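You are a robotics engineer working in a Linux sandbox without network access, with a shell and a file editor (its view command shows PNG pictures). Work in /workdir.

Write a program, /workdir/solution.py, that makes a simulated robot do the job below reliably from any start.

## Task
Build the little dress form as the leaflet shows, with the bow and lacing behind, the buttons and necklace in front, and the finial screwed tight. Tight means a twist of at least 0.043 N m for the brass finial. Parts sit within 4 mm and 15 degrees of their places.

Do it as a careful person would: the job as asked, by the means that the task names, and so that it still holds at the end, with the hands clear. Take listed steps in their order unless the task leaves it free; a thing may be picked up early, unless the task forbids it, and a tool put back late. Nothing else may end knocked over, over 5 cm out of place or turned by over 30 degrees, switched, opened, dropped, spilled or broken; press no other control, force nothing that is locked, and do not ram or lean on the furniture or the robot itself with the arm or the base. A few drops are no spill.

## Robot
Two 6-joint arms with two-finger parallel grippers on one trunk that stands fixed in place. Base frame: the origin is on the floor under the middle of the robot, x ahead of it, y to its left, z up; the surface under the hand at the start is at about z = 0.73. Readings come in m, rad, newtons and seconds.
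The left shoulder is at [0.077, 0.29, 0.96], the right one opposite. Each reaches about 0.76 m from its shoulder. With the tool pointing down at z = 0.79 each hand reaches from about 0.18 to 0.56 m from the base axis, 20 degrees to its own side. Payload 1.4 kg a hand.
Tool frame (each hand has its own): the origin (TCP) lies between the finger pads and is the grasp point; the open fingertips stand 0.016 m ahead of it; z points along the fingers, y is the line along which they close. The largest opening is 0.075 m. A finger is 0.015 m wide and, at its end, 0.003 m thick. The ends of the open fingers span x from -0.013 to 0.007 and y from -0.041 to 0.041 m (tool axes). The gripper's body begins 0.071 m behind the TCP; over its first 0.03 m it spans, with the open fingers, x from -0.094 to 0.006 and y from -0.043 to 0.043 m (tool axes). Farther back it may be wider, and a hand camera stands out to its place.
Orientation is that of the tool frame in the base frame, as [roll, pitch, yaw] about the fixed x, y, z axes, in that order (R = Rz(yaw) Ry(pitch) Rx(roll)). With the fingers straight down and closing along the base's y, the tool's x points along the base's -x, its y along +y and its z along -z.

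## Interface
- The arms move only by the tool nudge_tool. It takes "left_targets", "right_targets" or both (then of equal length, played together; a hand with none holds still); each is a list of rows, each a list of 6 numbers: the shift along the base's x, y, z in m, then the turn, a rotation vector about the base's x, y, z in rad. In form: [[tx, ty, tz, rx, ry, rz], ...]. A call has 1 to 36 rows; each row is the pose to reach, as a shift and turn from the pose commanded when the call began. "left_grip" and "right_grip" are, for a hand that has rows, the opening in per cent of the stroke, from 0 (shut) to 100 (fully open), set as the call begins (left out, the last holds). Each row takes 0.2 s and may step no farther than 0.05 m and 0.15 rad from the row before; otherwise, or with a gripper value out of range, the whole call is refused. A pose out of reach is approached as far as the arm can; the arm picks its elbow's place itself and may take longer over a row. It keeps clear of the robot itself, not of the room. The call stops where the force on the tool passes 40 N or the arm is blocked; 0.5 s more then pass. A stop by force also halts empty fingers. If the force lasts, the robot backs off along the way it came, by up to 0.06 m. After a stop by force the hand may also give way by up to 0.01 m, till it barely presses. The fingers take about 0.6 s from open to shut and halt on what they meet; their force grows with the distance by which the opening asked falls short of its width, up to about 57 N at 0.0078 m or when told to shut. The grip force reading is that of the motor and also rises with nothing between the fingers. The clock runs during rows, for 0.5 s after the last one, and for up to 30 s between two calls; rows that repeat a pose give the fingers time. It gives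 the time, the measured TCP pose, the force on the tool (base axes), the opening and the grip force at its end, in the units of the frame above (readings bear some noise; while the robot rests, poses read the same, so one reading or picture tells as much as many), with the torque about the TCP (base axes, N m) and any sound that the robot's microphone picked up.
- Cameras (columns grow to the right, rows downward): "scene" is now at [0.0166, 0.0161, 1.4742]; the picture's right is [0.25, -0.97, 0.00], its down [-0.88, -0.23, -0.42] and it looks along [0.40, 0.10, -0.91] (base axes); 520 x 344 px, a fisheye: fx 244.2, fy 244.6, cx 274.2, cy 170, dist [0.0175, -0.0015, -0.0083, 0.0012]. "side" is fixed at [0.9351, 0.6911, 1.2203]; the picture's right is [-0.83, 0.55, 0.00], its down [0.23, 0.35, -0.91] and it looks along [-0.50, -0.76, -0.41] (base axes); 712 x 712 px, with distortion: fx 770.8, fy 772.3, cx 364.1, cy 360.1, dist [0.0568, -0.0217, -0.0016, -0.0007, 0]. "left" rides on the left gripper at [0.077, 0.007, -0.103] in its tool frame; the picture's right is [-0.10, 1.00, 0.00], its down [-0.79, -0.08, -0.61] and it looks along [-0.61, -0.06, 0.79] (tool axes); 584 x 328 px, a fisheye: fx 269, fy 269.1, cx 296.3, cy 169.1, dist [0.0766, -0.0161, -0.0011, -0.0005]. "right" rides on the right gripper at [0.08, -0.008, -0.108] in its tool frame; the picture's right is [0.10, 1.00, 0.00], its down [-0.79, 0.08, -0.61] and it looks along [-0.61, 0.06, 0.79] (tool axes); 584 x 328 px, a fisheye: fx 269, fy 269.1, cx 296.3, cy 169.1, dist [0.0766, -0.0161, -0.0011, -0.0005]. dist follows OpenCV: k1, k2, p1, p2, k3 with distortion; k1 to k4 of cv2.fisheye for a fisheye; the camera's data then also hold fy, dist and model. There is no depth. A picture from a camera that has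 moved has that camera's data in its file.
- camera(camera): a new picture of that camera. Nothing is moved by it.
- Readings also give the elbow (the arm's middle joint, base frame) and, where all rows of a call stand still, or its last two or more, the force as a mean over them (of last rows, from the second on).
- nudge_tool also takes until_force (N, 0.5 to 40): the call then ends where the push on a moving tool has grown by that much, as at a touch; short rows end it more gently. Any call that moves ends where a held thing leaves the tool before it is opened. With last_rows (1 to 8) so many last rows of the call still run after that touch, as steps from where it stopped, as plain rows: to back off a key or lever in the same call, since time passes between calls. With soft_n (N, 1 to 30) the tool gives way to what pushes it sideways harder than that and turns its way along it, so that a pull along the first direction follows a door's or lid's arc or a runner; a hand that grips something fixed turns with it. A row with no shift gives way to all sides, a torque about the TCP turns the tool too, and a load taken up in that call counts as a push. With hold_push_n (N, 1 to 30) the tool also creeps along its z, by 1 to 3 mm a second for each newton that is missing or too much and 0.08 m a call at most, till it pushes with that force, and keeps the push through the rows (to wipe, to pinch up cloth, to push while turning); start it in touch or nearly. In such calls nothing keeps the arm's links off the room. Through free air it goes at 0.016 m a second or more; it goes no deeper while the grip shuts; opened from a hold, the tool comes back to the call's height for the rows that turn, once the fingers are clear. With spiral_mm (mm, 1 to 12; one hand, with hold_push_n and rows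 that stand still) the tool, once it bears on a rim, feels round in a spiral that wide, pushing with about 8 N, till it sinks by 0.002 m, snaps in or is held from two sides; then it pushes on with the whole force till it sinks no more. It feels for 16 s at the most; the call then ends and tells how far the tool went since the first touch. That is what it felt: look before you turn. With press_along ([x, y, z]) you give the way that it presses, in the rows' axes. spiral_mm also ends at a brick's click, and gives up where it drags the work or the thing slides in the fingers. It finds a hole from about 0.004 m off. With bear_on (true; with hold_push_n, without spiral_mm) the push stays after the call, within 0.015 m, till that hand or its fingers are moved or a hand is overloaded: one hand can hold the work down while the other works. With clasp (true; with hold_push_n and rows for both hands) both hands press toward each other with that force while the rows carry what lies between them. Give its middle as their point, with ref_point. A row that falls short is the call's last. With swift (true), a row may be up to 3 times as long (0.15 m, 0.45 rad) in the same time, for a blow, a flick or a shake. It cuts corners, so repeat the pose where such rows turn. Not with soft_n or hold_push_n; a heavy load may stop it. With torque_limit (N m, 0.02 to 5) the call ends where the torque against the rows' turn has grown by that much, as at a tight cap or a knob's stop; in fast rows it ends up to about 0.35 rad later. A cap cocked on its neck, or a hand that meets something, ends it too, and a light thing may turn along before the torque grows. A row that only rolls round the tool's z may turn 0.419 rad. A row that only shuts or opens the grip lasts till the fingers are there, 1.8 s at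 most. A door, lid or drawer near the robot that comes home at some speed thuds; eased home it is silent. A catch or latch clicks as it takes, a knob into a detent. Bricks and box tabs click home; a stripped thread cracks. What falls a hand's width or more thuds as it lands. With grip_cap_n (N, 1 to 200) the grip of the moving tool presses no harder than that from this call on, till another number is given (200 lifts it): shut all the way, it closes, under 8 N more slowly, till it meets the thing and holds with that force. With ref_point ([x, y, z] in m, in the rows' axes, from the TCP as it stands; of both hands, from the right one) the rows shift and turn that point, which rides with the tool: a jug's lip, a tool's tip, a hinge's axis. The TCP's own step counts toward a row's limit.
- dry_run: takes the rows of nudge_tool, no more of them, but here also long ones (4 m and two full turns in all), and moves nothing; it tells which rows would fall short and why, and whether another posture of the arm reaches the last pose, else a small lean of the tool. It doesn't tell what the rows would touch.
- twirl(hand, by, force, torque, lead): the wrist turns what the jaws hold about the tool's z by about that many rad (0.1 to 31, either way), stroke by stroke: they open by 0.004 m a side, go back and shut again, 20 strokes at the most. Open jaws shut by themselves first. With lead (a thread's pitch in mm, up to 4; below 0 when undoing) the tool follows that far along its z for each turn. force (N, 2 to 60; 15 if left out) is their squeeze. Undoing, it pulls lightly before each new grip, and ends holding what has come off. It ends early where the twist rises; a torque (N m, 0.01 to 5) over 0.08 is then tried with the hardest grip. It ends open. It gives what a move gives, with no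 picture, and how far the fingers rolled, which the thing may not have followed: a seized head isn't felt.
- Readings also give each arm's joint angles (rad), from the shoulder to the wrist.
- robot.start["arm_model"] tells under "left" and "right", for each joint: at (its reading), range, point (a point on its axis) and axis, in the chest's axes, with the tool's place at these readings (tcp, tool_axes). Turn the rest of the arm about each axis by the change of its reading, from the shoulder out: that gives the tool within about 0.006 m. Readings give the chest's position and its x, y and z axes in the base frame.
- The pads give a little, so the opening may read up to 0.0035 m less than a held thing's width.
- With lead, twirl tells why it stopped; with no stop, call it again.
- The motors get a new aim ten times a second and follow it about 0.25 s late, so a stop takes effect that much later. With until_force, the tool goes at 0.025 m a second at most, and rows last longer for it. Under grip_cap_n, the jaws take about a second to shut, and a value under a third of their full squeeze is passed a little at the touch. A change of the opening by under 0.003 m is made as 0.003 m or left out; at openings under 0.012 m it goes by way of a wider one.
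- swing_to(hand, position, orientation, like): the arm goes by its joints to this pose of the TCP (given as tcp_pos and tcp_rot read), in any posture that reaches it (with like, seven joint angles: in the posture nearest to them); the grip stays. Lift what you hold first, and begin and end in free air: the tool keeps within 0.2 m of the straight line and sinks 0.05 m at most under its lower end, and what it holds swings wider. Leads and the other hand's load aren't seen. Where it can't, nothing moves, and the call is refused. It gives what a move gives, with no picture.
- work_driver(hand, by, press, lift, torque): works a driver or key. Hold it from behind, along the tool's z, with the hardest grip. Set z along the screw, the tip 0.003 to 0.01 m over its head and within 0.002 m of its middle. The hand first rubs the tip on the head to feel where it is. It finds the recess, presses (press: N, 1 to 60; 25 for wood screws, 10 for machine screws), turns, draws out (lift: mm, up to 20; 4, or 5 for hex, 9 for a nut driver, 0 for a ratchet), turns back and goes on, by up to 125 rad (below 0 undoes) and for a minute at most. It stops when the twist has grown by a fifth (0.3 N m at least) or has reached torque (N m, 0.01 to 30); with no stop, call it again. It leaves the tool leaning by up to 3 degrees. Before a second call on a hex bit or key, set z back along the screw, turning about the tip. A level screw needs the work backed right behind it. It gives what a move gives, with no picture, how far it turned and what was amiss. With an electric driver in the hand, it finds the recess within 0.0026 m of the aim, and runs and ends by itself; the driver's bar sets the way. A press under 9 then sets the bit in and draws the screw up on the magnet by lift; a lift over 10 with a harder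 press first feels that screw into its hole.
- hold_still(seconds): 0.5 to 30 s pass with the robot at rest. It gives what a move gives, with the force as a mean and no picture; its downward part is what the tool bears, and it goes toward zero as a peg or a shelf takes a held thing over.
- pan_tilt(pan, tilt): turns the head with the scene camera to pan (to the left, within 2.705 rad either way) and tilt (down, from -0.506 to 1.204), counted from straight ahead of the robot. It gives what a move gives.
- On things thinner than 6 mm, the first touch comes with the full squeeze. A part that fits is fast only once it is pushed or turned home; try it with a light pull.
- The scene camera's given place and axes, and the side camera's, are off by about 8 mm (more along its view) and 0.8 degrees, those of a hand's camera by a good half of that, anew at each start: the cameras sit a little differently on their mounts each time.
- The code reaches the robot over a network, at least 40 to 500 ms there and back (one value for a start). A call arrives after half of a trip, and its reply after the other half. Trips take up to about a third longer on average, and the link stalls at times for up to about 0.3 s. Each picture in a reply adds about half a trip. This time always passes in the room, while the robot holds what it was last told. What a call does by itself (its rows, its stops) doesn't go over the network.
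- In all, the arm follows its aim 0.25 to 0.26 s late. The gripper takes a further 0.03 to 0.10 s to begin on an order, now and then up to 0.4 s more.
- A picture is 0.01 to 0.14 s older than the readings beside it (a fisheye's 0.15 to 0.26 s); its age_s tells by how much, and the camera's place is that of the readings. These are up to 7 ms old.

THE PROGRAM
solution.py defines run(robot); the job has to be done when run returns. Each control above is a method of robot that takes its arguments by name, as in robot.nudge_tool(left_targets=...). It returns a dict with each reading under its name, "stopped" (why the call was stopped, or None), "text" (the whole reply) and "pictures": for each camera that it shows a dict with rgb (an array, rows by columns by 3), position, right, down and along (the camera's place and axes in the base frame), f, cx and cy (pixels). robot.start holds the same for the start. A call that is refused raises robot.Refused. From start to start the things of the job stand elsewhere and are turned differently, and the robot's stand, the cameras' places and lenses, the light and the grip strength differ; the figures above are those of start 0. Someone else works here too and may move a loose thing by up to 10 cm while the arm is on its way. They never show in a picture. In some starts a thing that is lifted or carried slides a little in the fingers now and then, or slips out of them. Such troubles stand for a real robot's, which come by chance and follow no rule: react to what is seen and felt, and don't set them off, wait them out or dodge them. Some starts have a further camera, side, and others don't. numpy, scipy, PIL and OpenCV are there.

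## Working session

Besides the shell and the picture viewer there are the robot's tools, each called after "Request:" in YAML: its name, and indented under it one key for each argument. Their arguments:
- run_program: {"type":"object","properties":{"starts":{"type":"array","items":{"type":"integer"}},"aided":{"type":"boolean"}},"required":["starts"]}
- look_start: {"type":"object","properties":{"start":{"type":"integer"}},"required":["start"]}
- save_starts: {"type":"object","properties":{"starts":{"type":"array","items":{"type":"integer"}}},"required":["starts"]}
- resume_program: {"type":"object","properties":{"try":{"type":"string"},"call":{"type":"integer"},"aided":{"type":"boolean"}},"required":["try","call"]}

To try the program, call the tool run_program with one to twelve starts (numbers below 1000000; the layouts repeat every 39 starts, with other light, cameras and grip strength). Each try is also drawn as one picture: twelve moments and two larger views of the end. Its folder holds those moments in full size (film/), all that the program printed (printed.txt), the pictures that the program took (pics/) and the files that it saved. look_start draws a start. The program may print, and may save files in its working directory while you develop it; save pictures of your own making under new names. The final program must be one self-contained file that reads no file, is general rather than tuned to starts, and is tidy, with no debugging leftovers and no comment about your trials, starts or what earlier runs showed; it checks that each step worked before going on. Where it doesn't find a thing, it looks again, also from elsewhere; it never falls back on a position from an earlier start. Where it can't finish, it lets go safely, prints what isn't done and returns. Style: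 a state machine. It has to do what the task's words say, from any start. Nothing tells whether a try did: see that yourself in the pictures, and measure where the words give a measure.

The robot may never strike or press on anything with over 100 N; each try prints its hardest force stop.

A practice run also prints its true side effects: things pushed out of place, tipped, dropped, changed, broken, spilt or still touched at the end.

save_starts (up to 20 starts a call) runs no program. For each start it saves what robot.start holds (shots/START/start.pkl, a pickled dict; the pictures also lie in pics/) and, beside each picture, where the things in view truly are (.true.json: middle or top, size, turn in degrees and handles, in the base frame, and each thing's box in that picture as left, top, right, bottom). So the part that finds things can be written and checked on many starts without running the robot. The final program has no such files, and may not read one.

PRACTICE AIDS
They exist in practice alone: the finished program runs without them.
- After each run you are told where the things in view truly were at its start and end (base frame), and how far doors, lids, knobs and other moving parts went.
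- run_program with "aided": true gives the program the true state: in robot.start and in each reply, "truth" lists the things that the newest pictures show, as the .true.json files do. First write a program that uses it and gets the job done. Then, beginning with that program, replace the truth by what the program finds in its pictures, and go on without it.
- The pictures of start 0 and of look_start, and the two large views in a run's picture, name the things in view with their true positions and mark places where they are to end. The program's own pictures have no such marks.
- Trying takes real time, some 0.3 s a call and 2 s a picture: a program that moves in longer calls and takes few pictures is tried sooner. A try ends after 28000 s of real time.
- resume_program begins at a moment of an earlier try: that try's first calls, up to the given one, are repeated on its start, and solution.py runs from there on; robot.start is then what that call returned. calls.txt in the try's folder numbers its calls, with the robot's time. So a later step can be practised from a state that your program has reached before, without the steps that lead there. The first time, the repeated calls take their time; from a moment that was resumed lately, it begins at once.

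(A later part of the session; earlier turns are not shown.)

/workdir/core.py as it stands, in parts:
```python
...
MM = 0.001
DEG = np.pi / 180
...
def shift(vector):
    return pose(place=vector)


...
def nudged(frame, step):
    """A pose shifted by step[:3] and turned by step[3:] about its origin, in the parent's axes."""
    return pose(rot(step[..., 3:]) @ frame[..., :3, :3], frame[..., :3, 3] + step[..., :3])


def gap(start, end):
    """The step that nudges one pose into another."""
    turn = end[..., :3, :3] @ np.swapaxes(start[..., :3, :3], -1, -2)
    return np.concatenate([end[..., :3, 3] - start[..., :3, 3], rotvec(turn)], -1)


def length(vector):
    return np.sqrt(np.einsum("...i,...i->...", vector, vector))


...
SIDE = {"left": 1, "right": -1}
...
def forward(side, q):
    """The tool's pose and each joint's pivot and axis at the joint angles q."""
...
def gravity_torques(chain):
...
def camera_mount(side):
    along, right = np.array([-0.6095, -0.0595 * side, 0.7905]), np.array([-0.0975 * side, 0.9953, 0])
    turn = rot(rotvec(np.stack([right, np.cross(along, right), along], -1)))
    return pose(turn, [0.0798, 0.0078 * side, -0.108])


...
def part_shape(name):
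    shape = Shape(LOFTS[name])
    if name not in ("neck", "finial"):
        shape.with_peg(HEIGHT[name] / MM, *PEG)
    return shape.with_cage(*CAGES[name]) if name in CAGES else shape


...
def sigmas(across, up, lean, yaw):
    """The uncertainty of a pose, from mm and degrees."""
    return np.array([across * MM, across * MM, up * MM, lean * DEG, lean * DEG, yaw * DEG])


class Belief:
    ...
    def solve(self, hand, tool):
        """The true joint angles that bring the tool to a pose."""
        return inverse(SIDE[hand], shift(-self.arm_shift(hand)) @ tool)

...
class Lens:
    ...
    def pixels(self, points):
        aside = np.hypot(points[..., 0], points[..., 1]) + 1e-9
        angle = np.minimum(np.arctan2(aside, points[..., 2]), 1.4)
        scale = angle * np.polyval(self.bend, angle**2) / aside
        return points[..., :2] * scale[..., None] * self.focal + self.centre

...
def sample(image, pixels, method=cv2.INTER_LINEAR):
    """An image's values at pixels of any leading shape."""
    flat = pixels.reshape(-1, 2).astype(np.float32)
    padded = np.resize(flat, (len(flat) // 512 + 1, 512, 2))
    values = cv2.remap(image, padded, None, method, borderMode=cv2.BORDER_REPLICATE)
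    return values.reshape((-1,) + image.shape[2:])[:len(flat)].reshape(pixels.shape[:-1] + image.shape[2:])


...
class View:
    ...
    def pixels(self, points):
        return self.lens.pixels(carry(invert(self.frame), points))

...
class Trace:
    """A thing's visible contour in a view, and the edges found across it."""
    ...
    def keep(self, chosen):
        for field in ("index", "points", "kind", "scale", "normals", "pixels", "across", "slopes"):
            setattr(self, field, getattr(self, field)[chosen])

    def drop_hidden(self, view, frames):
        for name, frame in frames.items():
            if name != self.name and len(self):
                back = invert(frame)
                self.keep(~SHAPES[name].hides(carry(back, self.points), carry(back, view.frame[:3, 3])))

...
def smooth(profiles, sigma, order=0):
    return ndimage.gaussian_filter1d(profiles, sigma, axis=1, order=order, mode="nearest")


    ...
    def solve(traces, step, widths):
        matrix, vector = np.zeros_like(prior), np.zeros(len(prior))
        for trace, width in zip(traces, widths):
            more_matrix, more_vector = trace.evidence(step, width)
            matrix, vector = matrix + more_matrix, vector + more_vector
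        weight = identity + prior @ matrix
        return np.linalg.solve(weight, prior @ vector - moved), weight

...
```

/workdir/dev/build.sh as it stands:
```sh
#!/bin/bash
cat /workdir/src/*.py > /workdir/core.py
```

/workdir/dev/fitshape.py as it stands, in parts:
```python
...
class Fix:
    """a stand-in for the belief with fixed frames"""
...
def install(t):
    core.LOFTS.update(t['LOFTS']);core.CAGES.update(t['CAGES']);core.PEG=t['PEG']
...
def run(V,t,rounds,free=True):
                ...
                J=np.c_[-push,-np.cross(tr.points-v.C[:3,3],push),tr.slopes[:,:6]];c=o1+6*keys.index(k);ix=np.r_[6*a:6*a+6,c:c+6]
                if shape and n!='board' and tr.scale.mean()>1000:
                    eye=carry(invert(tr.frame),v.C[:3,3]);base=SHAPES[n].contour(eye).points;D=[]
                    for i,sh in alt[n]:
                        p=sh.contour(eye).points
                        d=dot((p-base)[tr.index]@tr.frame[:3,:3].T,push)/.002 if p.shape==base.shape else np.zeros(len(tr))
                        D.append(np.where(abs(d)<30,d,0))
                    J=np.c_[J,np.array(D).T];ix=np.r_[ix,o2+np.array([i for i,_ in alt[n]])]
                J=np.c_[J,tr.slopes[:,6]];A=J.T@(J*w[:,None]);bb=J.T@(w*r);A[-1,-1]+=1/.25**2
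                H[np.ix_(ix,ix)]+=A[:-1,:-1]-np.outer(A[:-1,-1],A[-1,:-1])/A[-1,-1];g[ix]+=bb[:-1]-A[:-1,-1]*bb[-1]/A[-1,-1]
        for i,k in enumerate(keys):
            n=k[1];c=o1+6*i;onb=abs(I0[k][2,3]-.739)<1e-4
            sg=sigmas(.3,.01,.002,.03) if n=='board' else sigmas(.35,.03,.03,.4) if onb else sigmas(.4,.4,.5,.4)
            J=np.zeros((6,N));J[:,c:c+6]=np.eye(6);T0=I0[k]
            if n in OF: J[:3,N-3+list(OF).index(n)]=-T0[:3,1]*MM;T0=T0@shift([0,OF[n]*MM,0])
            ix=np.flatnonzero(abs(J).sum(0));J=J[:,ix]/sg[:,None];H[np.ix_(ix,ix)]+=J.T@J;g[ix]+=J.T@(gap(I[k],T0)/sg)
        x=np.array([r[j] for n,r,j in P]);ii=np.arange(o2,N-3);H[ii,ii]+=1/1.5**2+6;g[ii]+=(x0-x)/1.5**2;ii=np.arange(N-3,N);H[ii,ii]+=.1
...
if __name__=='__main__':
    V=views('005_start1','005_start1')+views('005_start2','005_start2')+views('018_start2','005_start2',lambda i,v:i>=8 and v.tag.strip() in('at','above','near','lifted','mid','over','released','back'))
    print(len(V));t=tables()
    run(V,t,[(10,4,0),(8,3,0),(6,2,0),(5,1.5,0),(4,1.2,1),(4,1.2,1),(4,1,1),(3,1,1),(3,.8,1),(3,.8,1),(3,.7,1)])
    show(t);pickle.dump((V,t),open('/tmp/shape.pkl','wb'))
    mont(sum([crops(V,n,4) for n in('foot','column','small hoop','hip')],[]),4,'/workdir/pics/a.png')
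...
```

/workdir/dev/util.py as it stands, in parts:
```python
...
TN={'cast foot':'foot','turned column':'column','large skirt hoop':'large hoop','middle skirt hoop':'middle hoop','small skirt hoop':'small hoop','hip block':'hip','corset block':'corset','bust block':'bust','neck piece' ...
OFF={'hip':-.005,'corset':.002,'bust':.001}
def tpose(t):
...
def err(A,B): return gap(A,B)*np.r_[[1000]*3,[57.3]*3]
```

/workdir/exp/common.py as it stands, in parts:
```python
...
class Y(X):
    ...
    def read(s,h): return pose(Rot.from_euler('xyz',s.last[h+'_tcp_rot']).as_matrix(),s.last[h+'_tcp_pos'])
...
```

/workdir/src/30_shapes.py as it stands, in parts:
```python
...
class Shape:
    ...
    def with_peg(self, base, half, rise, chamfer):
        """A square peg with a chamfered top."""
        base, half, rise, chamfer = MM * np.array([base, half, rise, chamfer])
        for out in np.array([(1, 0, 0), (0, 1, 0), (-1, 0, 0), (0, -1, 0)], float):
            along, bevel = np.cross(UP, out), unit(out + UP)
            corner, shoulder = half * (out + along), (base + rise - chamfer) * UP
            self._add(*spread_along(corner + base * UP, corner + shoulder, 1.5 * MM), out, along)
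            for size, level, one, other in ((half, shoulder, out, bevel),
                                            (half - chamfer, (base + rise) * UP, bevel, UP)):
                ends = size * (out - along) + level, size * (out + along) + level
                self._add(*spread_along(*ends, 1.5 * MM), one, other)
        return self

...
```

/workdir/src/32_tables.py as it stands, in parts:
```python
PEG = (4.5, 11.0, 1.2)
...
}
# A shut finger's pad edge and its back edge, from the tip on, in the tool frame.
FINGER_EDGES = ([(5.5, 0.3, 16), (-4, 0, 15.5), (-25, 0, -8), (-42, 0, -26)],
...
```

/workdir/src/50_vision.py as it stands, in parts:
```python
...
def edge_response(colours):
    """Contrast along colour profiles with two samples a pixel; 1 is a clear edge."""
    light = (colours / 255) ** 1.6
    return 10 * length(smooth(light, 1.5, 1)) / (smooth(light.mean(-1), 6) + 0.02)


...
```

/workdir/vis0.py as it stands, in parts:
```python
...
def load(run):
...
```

View /workdir/pics/a.png

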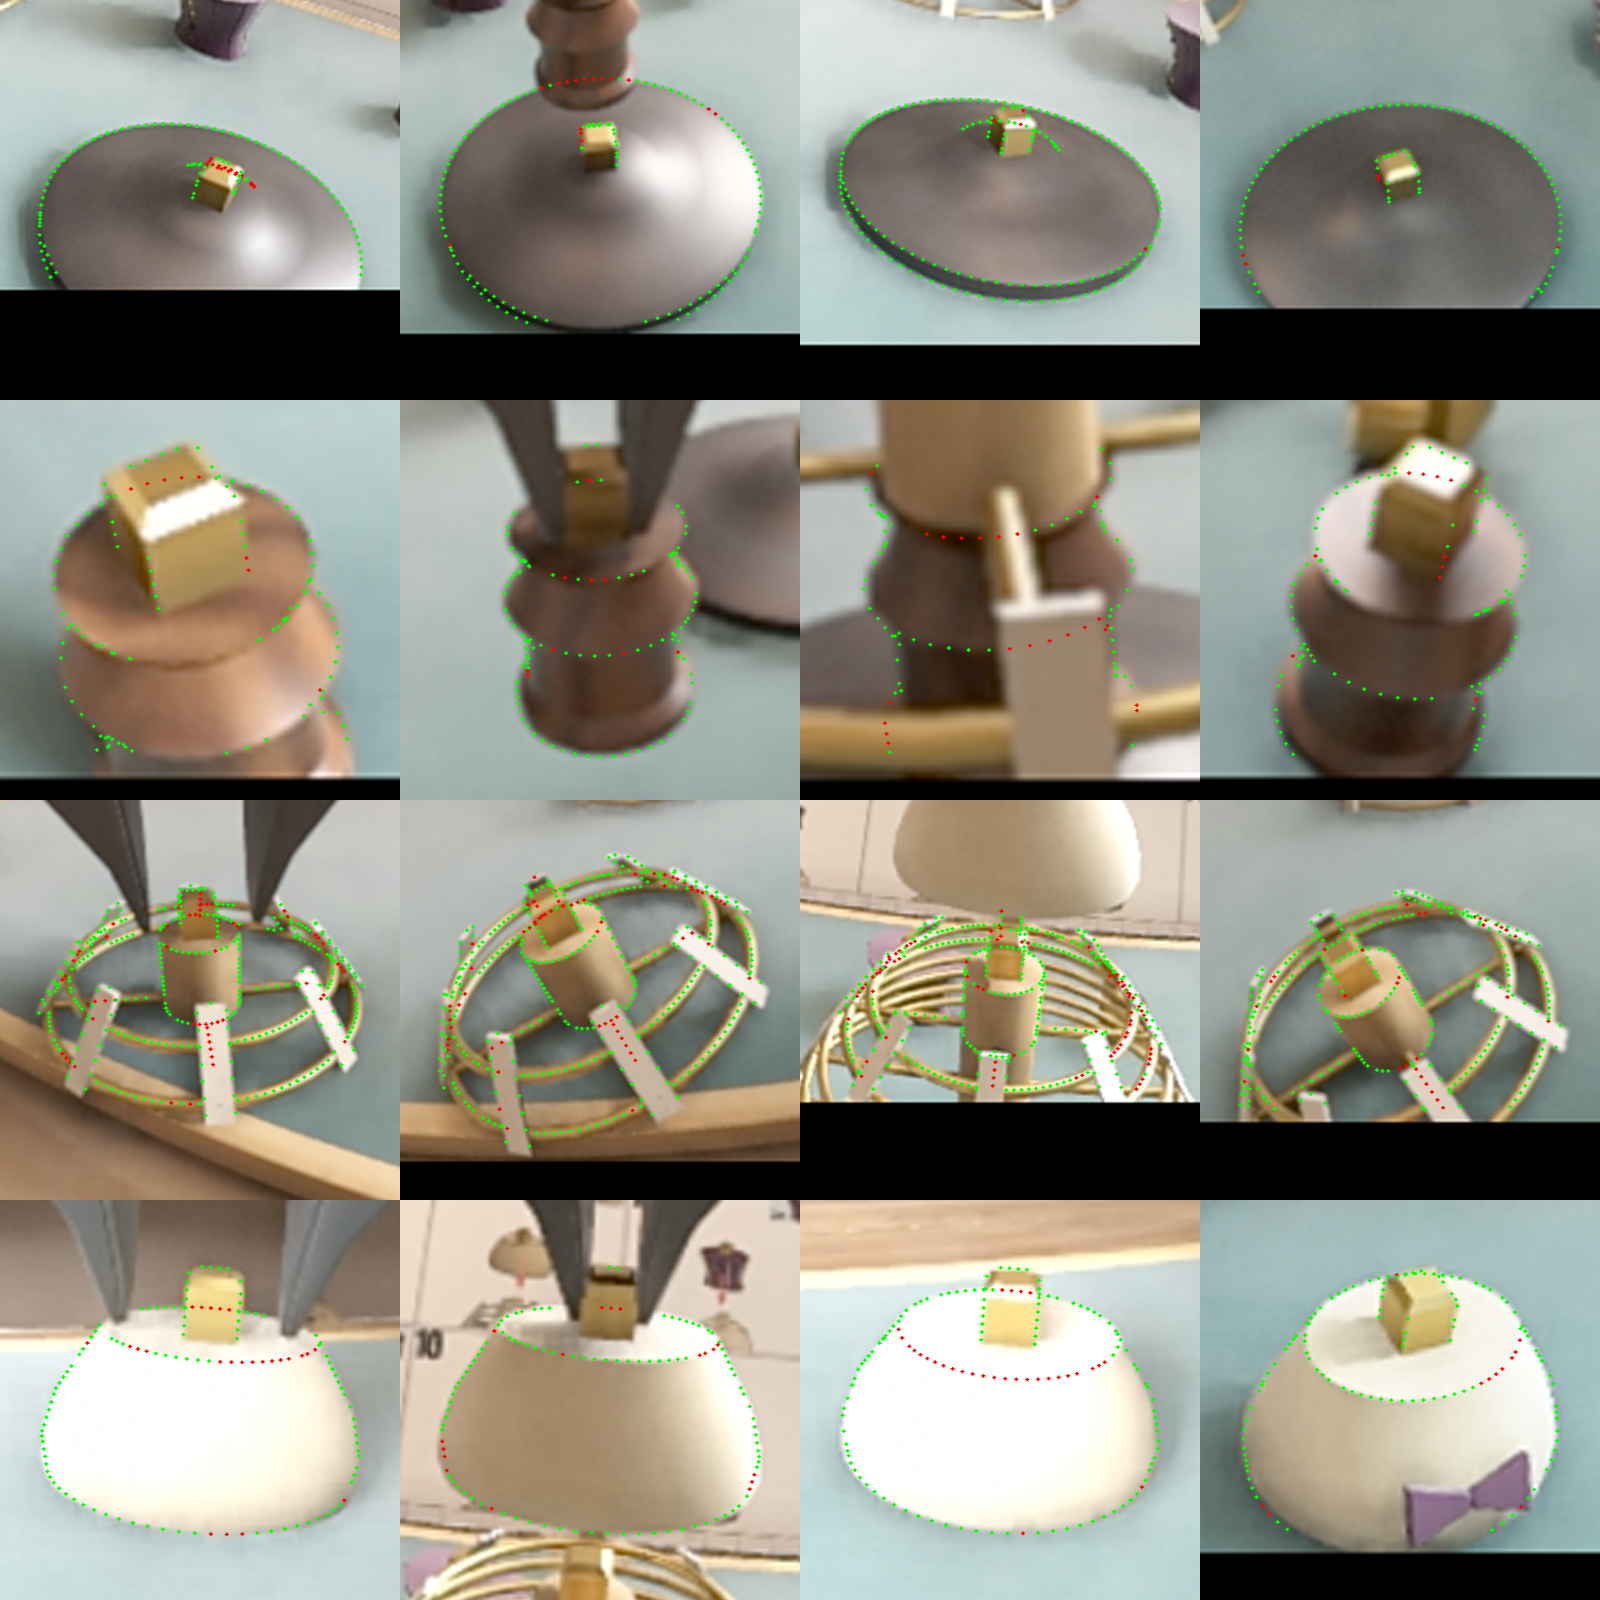

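View /workdir/pics/b.png

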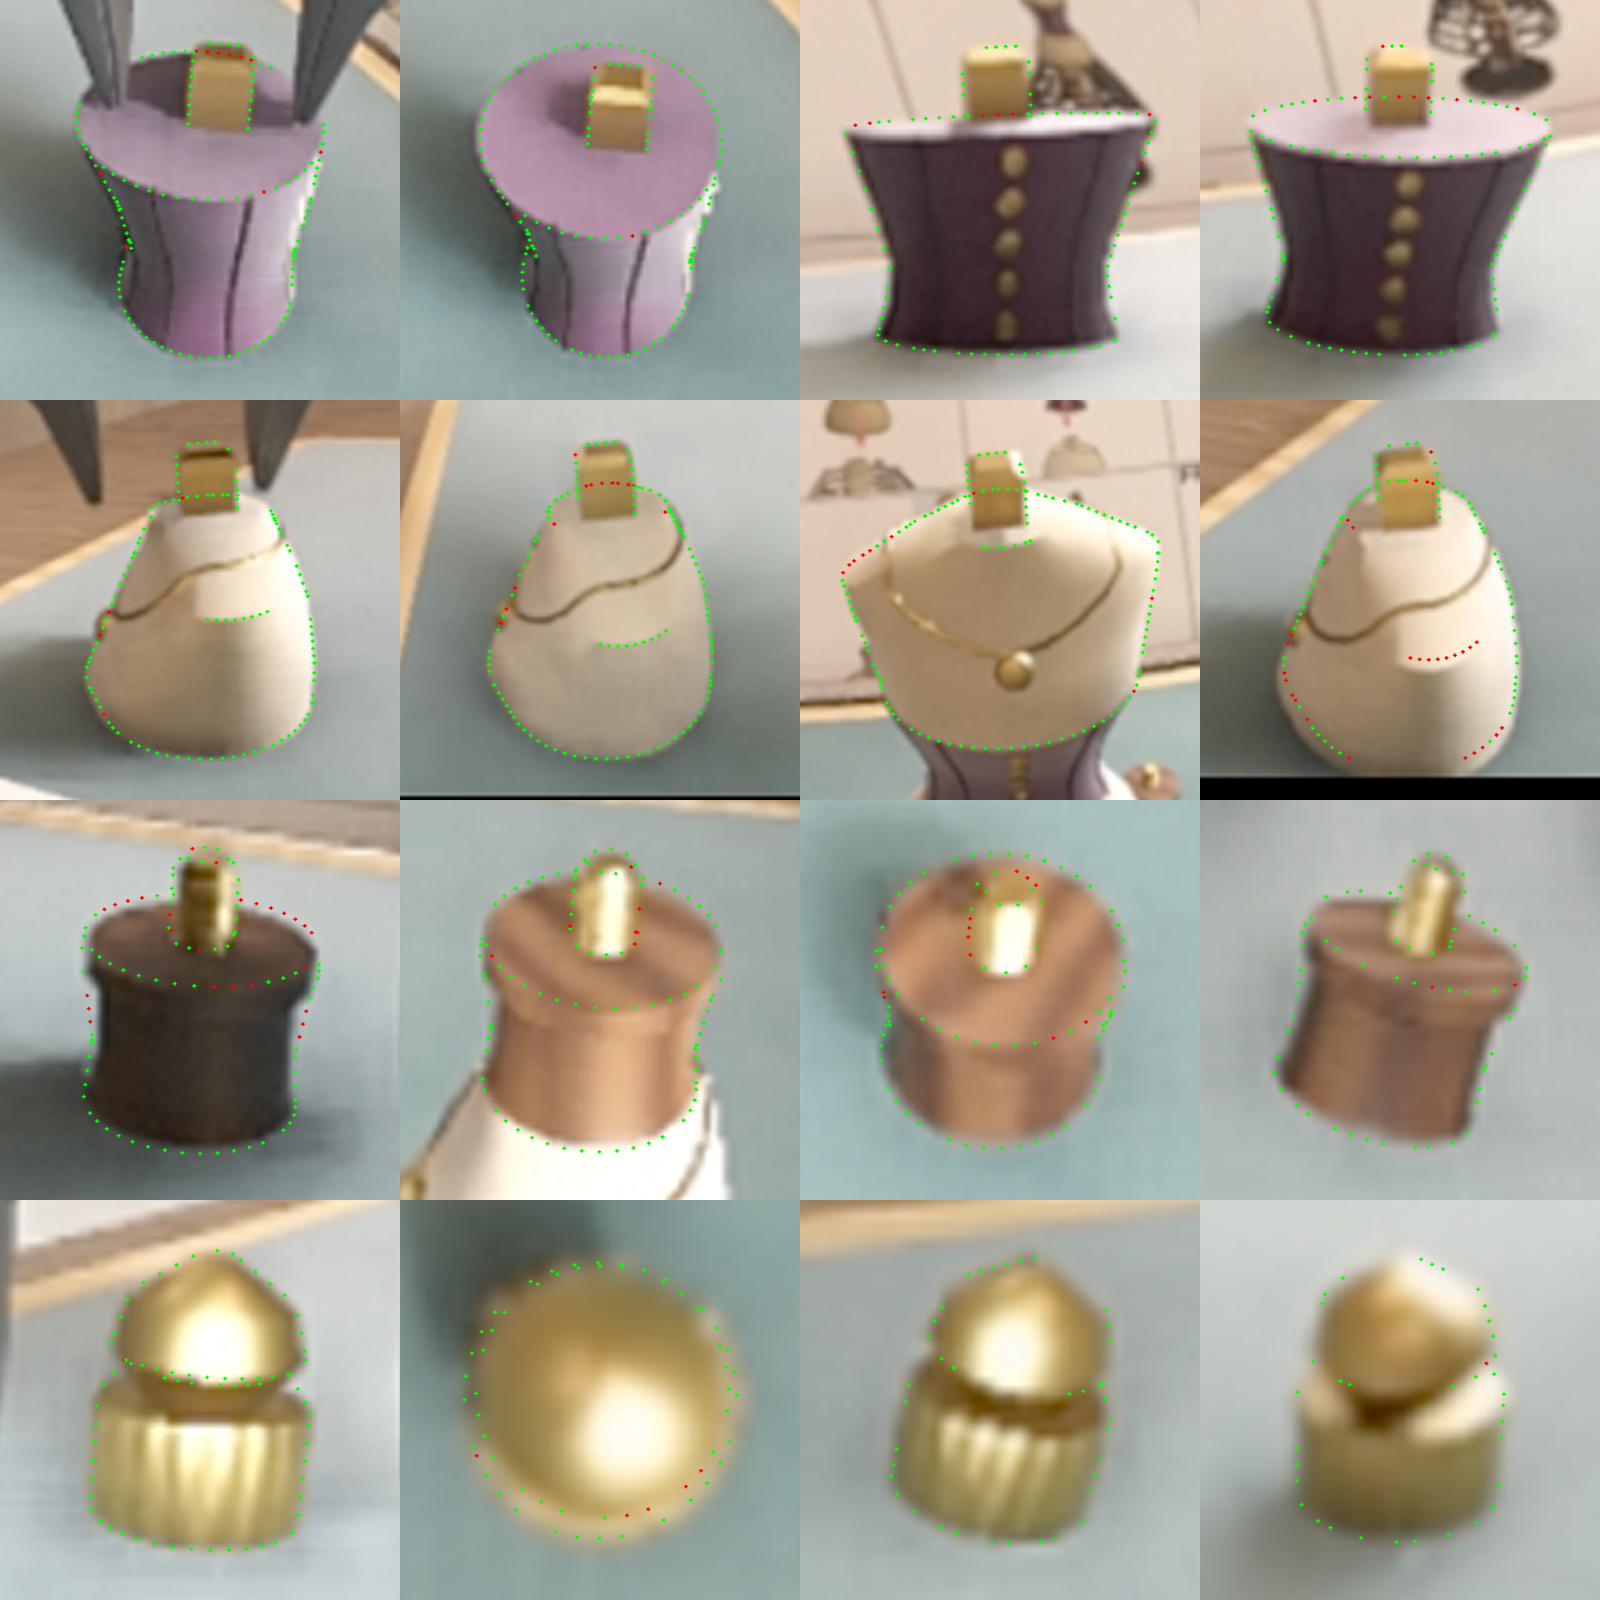

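```bash
cd /workdir/dev; cat > t_bias.py <<'EOF'
from fitshape import *
V,t=pickle.load(open('/tmp/shape.pkl','rb'));install(t);SHAPES.update({n:part_shape(n) for n in ORDER})
R=[]
steps=np.arange(-12,13)/2
for v in V:
    f=Fix(v.b,v);v.aim(f);img=v.rgb.astype(np.float32)
    for n in('hip','corset','bust','column','foot'):
        if v.sup.get(n,0)<.8: continue
        tr=Trace(v,f,n);tr.drop_hidden(v,{m:T for m,T in v.F.items() if m!='board'});tr.keep(tr.kind==OUTLINE)
        if len(tr)<10: continue
        line=tr.pixels[:,None]+steps[:,None]*tr.across[:,None];aside=tr.across[:,None,::-1]*(1,-1)
        c=sum(sample(img,line+k*aside,cv2.INTER_CUBIC) for k in(-1,0,1)).clip(0)/3
        R.append((c,np.full(len(c),ORDER.index(n)),np.full(len(c),(v.run=='005_start1')*2+(v.hand=='left'))))
c=np.vstack([r[0] for r in R]);nm=np.concatenate([r[1] for r in R]);cam=np.concatenate([r[2] for r in R]);print(c.shape)
ratio=np.log((c[:,6].mean(-1)+5)/(c[:,18].mean(-1)+5))
for gam in(1,1.3,1.6,1.9,2.2):
  for norm in(0,1):
    l=(c/255)**gam;g=length(smooth(l,1.5,1));g2=g/(smooth(l.mean(-1),6)+.02)
    if norm: g=g2
    i=g[:,6:19].argmax(1)+6;r=np.arange(len(g));a,b_,cc=g[r,i-1],g[r,i],g[r,i+1];o=steps[i]+((a-cc)/(2*np.minimum(a-2*b_+cc,-1e-9))).clip(-.5,.5)/2
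    ok=(abs(o)<1.5)&(g2[r,i]>.05);s=''
    for k in range(4):
        m=ok&(cam==k);p=np.polyfit(ratio[m],o[m],1);s+=f' | slope {p[0]:.2f} off {p[1]:.2f} rms {o[m].std():.3f}'
    print(gam,norm,ok.mean().round(2),s)
EOF
python t_bias.py
```

```text
(39638, 25, 3)
1 0 0.79  | slope 0.02 off -0.04 rms 0.476 | slope 0.10 off -0.03 rms 0.486 | slope 0.09 off -0.04 rms 0.466 | slope -0.02 off -0.02 rms 0.457
1 1 0.79  | slope 0.13 off -0.04 rms 0.485 | slope 0.23 off -0.04 rms 0.512 | slope 0.24 off -0.05 rms 0.492 | slope 0.07 off -0.03 rms 0.463
1.3 0 0.8  | slope -0.04 off -0.03 rms 0.477 | slope 0.01 off -0.03 rms 0.484 | slope -0.01 off -0.03 rms 0.461 | slope -0.07 off -0.02 rms 0.461
1.3 1 0.8  | slope 0.09 off -0.04 rms 0.482 | slope 0.17 off -0.04 rms 0.497 | slope 0.17 off -0.04 rms 0.480 | slope 0.03 off -0.02 rms 0.460
1.6 0 0.8  | slope -0.10 off -0.03 rms 0.483 | slope -0.06 off -0.02 rms 0.485 | slope -0.10 off -0.02 rms 0.464 | slope -0.12 off -0.01 rms 0.469
1.6 1 0.81  | slope 0.04 off -0.04 rms 0.481 | slope 0.10 off -0.03 rms 0.488 | slope 0.10 off -0.04 rms 0.471 | slope -0.01 off -0.02 rms 0.459
1.9 0 0.79  | slope -0.15 off -0.03 rms 0.489 | slope -0.13 off -0.02 rms 0.495 | slope -0.19 off -0.02 rms 0.478 | slope -0.17 off -0.01 rms 0.477
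1.9 1 0.8  | slope 0.00 off -0.03 rms 0.482 | slope 0.04 off -0.03 rms 0.484 | slope 0.03 off -0.03 rms 0.466 | slope -0.05 off -0.02 rms 0.463
2.2 0 0.78  | slope -0.20 off -0.02 rms 0.496 | slope -0.19 off -0.02 rms 0.509 | slope -0.27 off -0.01 rms 0.497 | slope -0.21 off -0.01 rms 0.490
2.2 1 0.8  | slope -0.04 off -0.03 rms 0.484 | slope -0.02 off -0.02 rms 0.483 | slope -0.05 off -0.02 rms 0.469 | slope -0.09 off -0.02 rms 0.465
```

```bash
cd /workdir; python - <<'EOF'
import re
p='src/32_tables.py';s=open(p).read()
new='''PEG = (4.5, 11.0, 1.5)
PEG_RISE = PEG[1] * MM
WIRE_RADIUS = 1.4 * MM
HUB = [(0, 10.3), (22, 10.3)]
LOFTS = {
    "foot": [(0, 46.8), (5.5, 46.8), (9.5, 34), (12.5, 18), (16, 13.5)],
    "column": [(0, 12.8), (2.4, 12.9), (5.2, 11), (13.9, 10.8), (18.8, 13.3), (23, 10.5), (26.5, 10.3), (28.5, 11.8), (30, 11.8)],
    "large hoop": HUB,
    "middle hoop": HUB,
    "small hoop": HUB,
    "hip": [(0, 28.3, 22.7, 2.9), (6.2, 29.2, 23.6, 2.9), (14, 27.1, 22, 2.7), (21.8, 22.6, 17.9, 1), (28, 19.1, 14.6, 0.3)],
    "corset": [(0, 18.9, 14.5, 0.2), (9.5, 16.7, 13.5, 0.7), (20.3, 20.1, 15.7, -0.1), (32, 23.8, 18.9, -2.7)],
    "bust": [(0, 23.7, 18.8, -2.1), (5.8, 24.1, 20.1, -2.9), (12, 25.5, 19, -2.3), (18.4, 27.3, 16.5, -0.4), (24.7, 28.4, 13.8, 0.3), (31.4, 17.3, 11, 0.3), (34, 9.9, 10.2, 0.1)],
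    "neck": [(0, 10.8), (5, 10), (13.5, 10.2), (15, 11.3), (18, 11.3), (18.1, 2.9), (24.3, 2.9), (26, 1.7)],
    "finial": [(0, 8.6), (10.2, 8.6), (10.6, 5), (14, 7.9), (18, 6.6), (22, 1)],
}
CAGES = {
    "large hoop": ((65.3, 2.8), (60.3, 13.3), (68.7, 58.4, 0.6, 21.5, 6.5)),
    "middle hoop": ((54.2, 2.8), (48.8, 13.3), (57.5, 46.2, 0.6, 21.5, 6.5)),
    "small hoop": ((42, 2.8), (35, 13.3), (45.9, 31.2, 0.6, 21.5, 6.5)),
}
'''
s=new+s[s.index('# A shut finger'):];open(p,'w').write(s)
p='src/30_shapes.py';s=open(p).read()
s=s.replace('''        base, half, rise, chamfer = MM * np.array([base, half, rise, chamfer])
''','''        base, half, rise, chamfer = MM * np.array([base, half, rise, chamfer])
        self.rows = np.vstack([self.rows, [(z, half, half, 0) for z in (base + 1e-5, base + rise)]])
''');open(p,'w').write(s)
p='src/50_vision.py';s=open(p).read()
s=s.replace('** 1.6\n    return 10 * length(smooth(light, 1.5, 1)) / (smooth(light.mean(-1), 6) + 0.02)','** 1.9\n    return 9 * length(smooth(light, 1.5, 1)) / (smooth(light.mean(-1), 6) + 0.012)');open(p,'w').write(s)
p='dev/util.py';s=open(p).read()
s=s.replace("OFF={'hip':-.005,'corset':.002,'bust':.001}","OFF={'hip':-.005,'corset':.0026,'bust':.0033}");open(p,'w').write(s)
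p='dev/fitshape.py';s=open(p).read()
s=s.replace("1/.25**2","1/.12**2");open(p,'w').write(s)
EOF
dev/build.sh; cd dev; export OMP_NUM_THREADS=1 OPENBLAS_NUM_THREADS=1; time python fitshape.py | tail -18
cat > t_arm.py <<'EOF'
from fitshape import *
from scipy.optimize import least_squares
V,t=pickle.load(open('/tmp/shape.pkl','rb'))
for run in('005_start1','005_start2','018_start2'):
  for h,sd in SIDE.items():
    VV=[v for v in V if v.run==run and v.hand==h and np.mean(list(v.sup.values()))>.7]
    q=np.array([v.postures[h].q for v in VV]);se=np.array([v.postures[h].sense for v in VV]);C=np.array([v.C for v in VV]);tau=gravity_torques(forward(sd,q))
    W=np.array([np.linalg.cholesky(np.linalg.inv(np.linalg.inv(v.H)*4+np.diag(sigmas(.6,.6,.15,.15)**2))).T for v in VV])
    def pred(x): return shift(x[24:27]*.012)@forward(sd,q+DEG*(x[:6]*2+x[6:12]*.2*tau+x[12:18]*.2*np.tanh(tau/.05)-x[18:24]*.2*se)).tool@nudged(camera_mount(sd),x[27:33]*sigmas(4,4,.4,.4))
    r=least_squares(lambda x:np.r_[(W@gap(pred(x),C)[...,None]).ravel(),x],np.zeros(33),loss='soft_l1');x=r.x
    E=err(pred(x),C);print(run,h,len(VV),'of',sum(v.run==run and v.hand==h for v in V),'cost',round(r.cost,1),'rms',np.sqrt((E**2).mean(0)),'max',abs(E).max(0))
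    print('   off',x[:6]*2,'sag',x[6:12]*.2,'gs',x[12:18]*.2,'play',x[18:24]*.2,'\n   bt',x[24:27]*12,'mount',x[27:33]*[4,4,4,.4,.4,.4])
EOF
python t_arm.py
```

```text
3 0.8 foo:0.92/0.38 col:0.87/0.48 lar:0.82/0.44 mid:0.80/0.48 sma:0.81/0.47 hip:0.89/0.50 cor:0.91/0.45 bus:0.93/0.46 nec:0.93/0.50 boa:0.81/0.29 fin:0.95/0.42
3 0.8 foo:0.92/0.38 col:0.87/0.47 lar:0.82/0.44 mid:0.80/0.47 sma:0.81/0.47 hip:0.89/0.50 cor:0.91/0.44 bus:0.92/0.45 nec:0.93/0.50 boa:0.81/0.28 fin:0.95/0.42
3 0.7 foo:0.92/0.37 col:0.88/0.45 lar:0.82/0.42 mid:0.80/0.45 sma:0.81/0.45 hip:0.89/0.47 cor:0.91/0.43 bus:0.92/0.44 nec:0.93/0.49 boa:0.81/0.27 fin:0.95/0.40
offsets {'hip': np.float64(-0.25964231105794283), 'corset': np.float64(-0.050146156822227894), 'bust': np.float64(0.10945172707975882)}
PEG = (4.5, 10.9, 1.6)
    "foot": [(0, 46.5), (5.8, 46.9), (9.7, 35.3), (13, 17.4), (16, 13.5)],
    "column": [(0, 12.9), (2.3, 12.9), (5.3, 11.1), (13.6, 10.7), (18.8, 13.3), (22.4, 11.2), (26.8, 10.1), (29.7, 11.7), (30, 11.9)],
    "large hoop": [(0, 10.4), (22, 10.4)],
    "middle hoop": [(0, 10.2), (22, 10.4)],
    "small hoop": [(0, 10.4), (22, 10.5)],
    "hip": [(0, 28.2, 22.3, 2.8), (5.4, 29.1, 23.9, 3.2), (13.5, 27.3, 22.2, 2.8), (21.7, 22.7, 17.8, 1.1), (28, 19.1, 14.6, 0.4)],
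    "corset": [(0, 18.9, 14.5, 0.3), (8.8, 16.8, 13, 1.1), (20.9, 20.3, 15.8, -0.1), (32, 23.8, 18.9, -2.6)],
    "bust": [(0, 23.7, 18.8, -2.2), (4.9, 24.1, 20, -3.1), (12.6, 25.5, 18.4, -1.7), (19.3, 27.7, 16.1, -0.4), (24.8, 28.4, 13.6, 0.3), (31.2, 17.3, 11.3, 0.3), (34, 9.7, 10.3, 0.1)],
    "neck": [(0, 10.6), (6.3, 10.1), (12.8, 10.7), (15.4, 11.5), (18, 11.2), (18.1, 2.7), (24.7, 2.9), (26.5, 2.1)],
    "finial": [(0, 8.8), (10.2, 8.8), (10.3, 4.9), (13.9, 8), (17.8, 7), (21.9, 1.8)],
    "large hoop": [(65.3, 2.6), (60.3, 13.2), (68.7, 58.2, 0.6, 21.5, 6.5)],
    "middle hoop": [(54.2, 2.7), (48.7, 13.3), (57.4, 46.1, 0.6, 21.7, 6.7)],
    "small hoop": [(42.1, 2.8), (35, 13.2), (46.1, 31.2, 0.5, 21.6, 6.4)],
005_start1 left 36 of 36 cost 48.7 rms [0.6  0.45 0.59 0.11 0.12 0.09] max [1.36 0.88 1.53 0.26 0.31 0.21]
   off [ 0.32 -0.45 -0.35  0.46  1.18  2.79] sag [ 0.    0.05  0.02  0.2  -0.04  0.  ] gs [-0.   -0.   -0.    0.08 -0.    0.  ] play [-0.04  0.   -0.04  0.01  0.05  0.06] 
   bt [ 0.83  0.68 -2.81] mount [-3.54  0.21 -5.48 -0.07 -0.13 -0.07]
005_start1 right 36 of 36 cost 79.6 rms [0.56 0.63 0.93 0.23 0.36 0.13] max [1.36 1.75 4.57 1.26 2.04 0.37]
   off [ 0.25 -0.68 -0.82 -5.02  1.76  1.94] sag [0.   0.05 0.16 0.12 0.02 0.  ] gs [ 0.   -0.01 -0.01  0.03  0.06  0.  ] play [-0.1   0.05  0.03  0.04  0.04  0.03] 
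   bt [-21.65   2.84  -1.24] mount [ 3.62 -0.52  2.21  0.12 -0.51  0.06]
005_start2 left 34 of 36 cost 103.3 rms [0.63 0.73 1.1  0.18 0.15 0.25] max [2.19 2.21 2.79 0.45 0.33 0.6 ]
   off [-0.53 -0.04  0.01  1.08 -0.2   0.28] sag [-0.    0.03  0.05  0.18  0.14 -0.  ] gs [ 0.   -0.    0.   -0.02 -0.05 -0.  ] play [0.01 0.09 0.07 0.07 0.11 0.27] 
   bt [ 3.5  -2.09  0.02] mount [ 4.25 -0.12 -3.63  0.03 -0.2  -0.  ]
005_start2 right 36 of 36 cost 94.6 rms [0.64 0.99 0.85 0.14 0.21 0.19] max [1.58 2.36 2.21 0.33 0.48 0.55]
   off [ 0.43 -0.22 -0.22  2.42  0.95 -0.63] sag [-0.    0.02  0.08  0.3  -0.12  0.  ] gs [-0.   -0.   -0.    0.17  0.1  -0.  ] play [-0.02  0.04  0.04  0.    0.04  0.13] 
   bt [12.03 -0.18 -2.53] mount [ 4.13  6.26 -2.75  0.05 -0.42 -0.1 ]
018_start2 left 33 of 36 cost 89.9 rms [0.77 0.98 0.76 0.21 0.16 0.16] max [2.04 2.09 1.92 0.62 0.49 0.31]
   off [-0.6  -0.6   0.09  1.53 -0.41  0.1 ] sag [-0.    0.03  0.09  0.12  0.01 -0.  ] gs [-0.   -0.01  0.    0.02  0.16  0.  ] play [0.03 0.07 0.06 0.03 0.01 0.03] 
   bt [ 4.69 -2.66 -2.51] mount [ 3.1  -0.63 -3.14  0.   -0.43  0.01]
018_start2 right 26 of 32 cost 35.3 rms [0.43 0.39 0.51 0.14 0.08 0.13] max [0.94 0.9  1.01 0.43 0.17 0.25]
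   off [ 0.56 -0.59  0.08  2.28  1.03 -0.65] sag [0.   0.04 0.08 0.1  0.04 0.  ] gs [-0.   -0.01  0.   -0.02 -0.17  0.  ] play [0.1  0.03 0.06 0.08 0.06 0.07] 
   bt [12.12 -0.37 -5.17] mount [ 2.8   6.16 -5.13  0.12 -0.01 -0.1 ]
real	2m1.921s
user	2m1.137s
sys	0m0.659s
```

```bash
cd /workdir/dev; cat > t_arm2.py <<'EOF'
from fitshape import *
from scipy.optimize import least_squares
V,t=pickle.load(open('/tmp/shape.pkl','rb'))
D=[]
for run in('005_start1','005_start2','018_start2'):
  for h,sd in SIDE.items():
    VV=[v for v in V if v.run==run and v.hand==h and np.mean(list(v.sup.values()))>.7]
    q=np.array([v.postures[h].q for v in VV]);se=np.array([v.postures[h].sense for v in VV]);C=np.array([v.C for v in VV]);tau=gravity_torques(forward(sd,q))
    W=np.array([np.linalg.cholesky(np.linalg.inv(np.linalg.inv(v.H)*4+np.diag(sigmas(.6,.6,.15,.15)**2))).T for v in VV]);D.append((sd,q,se,C,tau,W))
for nm,f in [('none',lambda t,s:0*s),('dir',lambda t,s:-s),('gs',lambda t,s:np.tanh(t/.05))]+[(f'mix{k}',lambda t,s,k=k:np.clip(t/k-s,-1,1)) for k in(.03,.1,.3,1,3)]:
    o=[]
    for sd,q,se,C,tau,W in D:
        def pred(x): return shift(x[18:21]*.012)@forward(sd,q+DEG*(x[:6]*2+x[6:12]*.2*tau+x[12:18]*.2*f(tau,se))).tool@nudged(camera_mount(sd),x[21:27]*sigmas(4,4,.4,.4))
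        r=least_squares(lambda x:np.r_[(W@gap(pred(x),C)[...,None]).ravel(),x],np.zeros(27),loss='soft_l1');o.append(r.cost)
        if nm=='mix0.1':
            print('     ',r.x[6:12]*.2,r.x[12:18]*.2)
            # residual as joint slack
            ch=forward(sd,q);E=gap(pred(r.x),C);P=C[:,:3,3]
            J=np.concatenate([np.cross(ch.axes,P[:,None]-ch.pivots),ch.axes],-1).swapaxes(1,2);A=W@J
            d=np.linalg.solve(A.swapaxes(1,2)@A+np.eye(6)/(.4*DEG)**2,A.swapaxes(1,2)@W@E[...,None])[...,0];print('        slack rms',np.sqrt((d**2).mean(0))/DEG)
    print(nm,np.array(o),sum(o))
EOF
python t_arm2.py
```

```text
none [ 58.2   97.24 133.56 113.42 103.62  42.8 ] 548.8282408575642
dir [ 49.91  80.31 103.62 101.97  92.65  36.56] 465.0100963251069
gs [ 56.86  95.57 133.47 103.77  99.48  42.45] 531.5943242817531
mix0.03 [ 50.95  81.32 111.51  96.17  99.61  38.4 ] 477.96366245128826
      [-0.    0.04  0.02  0.22 -0.08  0.  ] [-0.04 -0.   -0.    0.08  0.05  0.06]
        slack rms [0.09 0.07 0.09 0.07 0.11 0.07]
      [ 0.    0.05  0.13  0.1   0.05 -0.  ] [-0.1  -0.01 -0.01  0.08  0.08  0.03]
        slack rms [0.09 0.21 0.1  0.15 0.09 0.11]
      [ 0.   -0.    0.13  0.16  0.06 -0.  ] [ 0.    0.   -0.    0.06  0.12  0.26]
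        slack rms [0.12 0.14 0.11 0.13 0.17 0.2 ]
      [0.   0.02 0.09 0.39 0.   0.  ] [-0.02 -0.   -0.    0.09  0.09  0.14]
        slack rms [0.12 0.11 0.16 0.14 0.12 0.17]
      [-0.    0.02  0.12  0.06  0.14  0.  ] [ 0.05 -0.   -0.   -0.05  0.07  0.04]
        slack rms [0.13 0.15 0.11 0.15 0.19 0.14]
      [-0.    0.03  0.1   0.08  0.    0.  ] [ 0.1  -0.   -0.    0.03 -0.02  0.07]
        slack rms [0.08 0.08 0.1  0.15 0.1  0.11]
mix0.1 [ 50.37  79.96 109.01  99.89 101.03  38.89] 479.15454592848
mix0.3 [ 50.42  80.66 107.56 101.73 101.41  39.  ] 480.7669240691142
mix1 [ 50.78  81.55 107.9  102.23 100.39  38.81] 481.66277522873247
mix3 [ 50.37  81.76 107.77 102.27  99.78  38.48] 480.4267980798104
```

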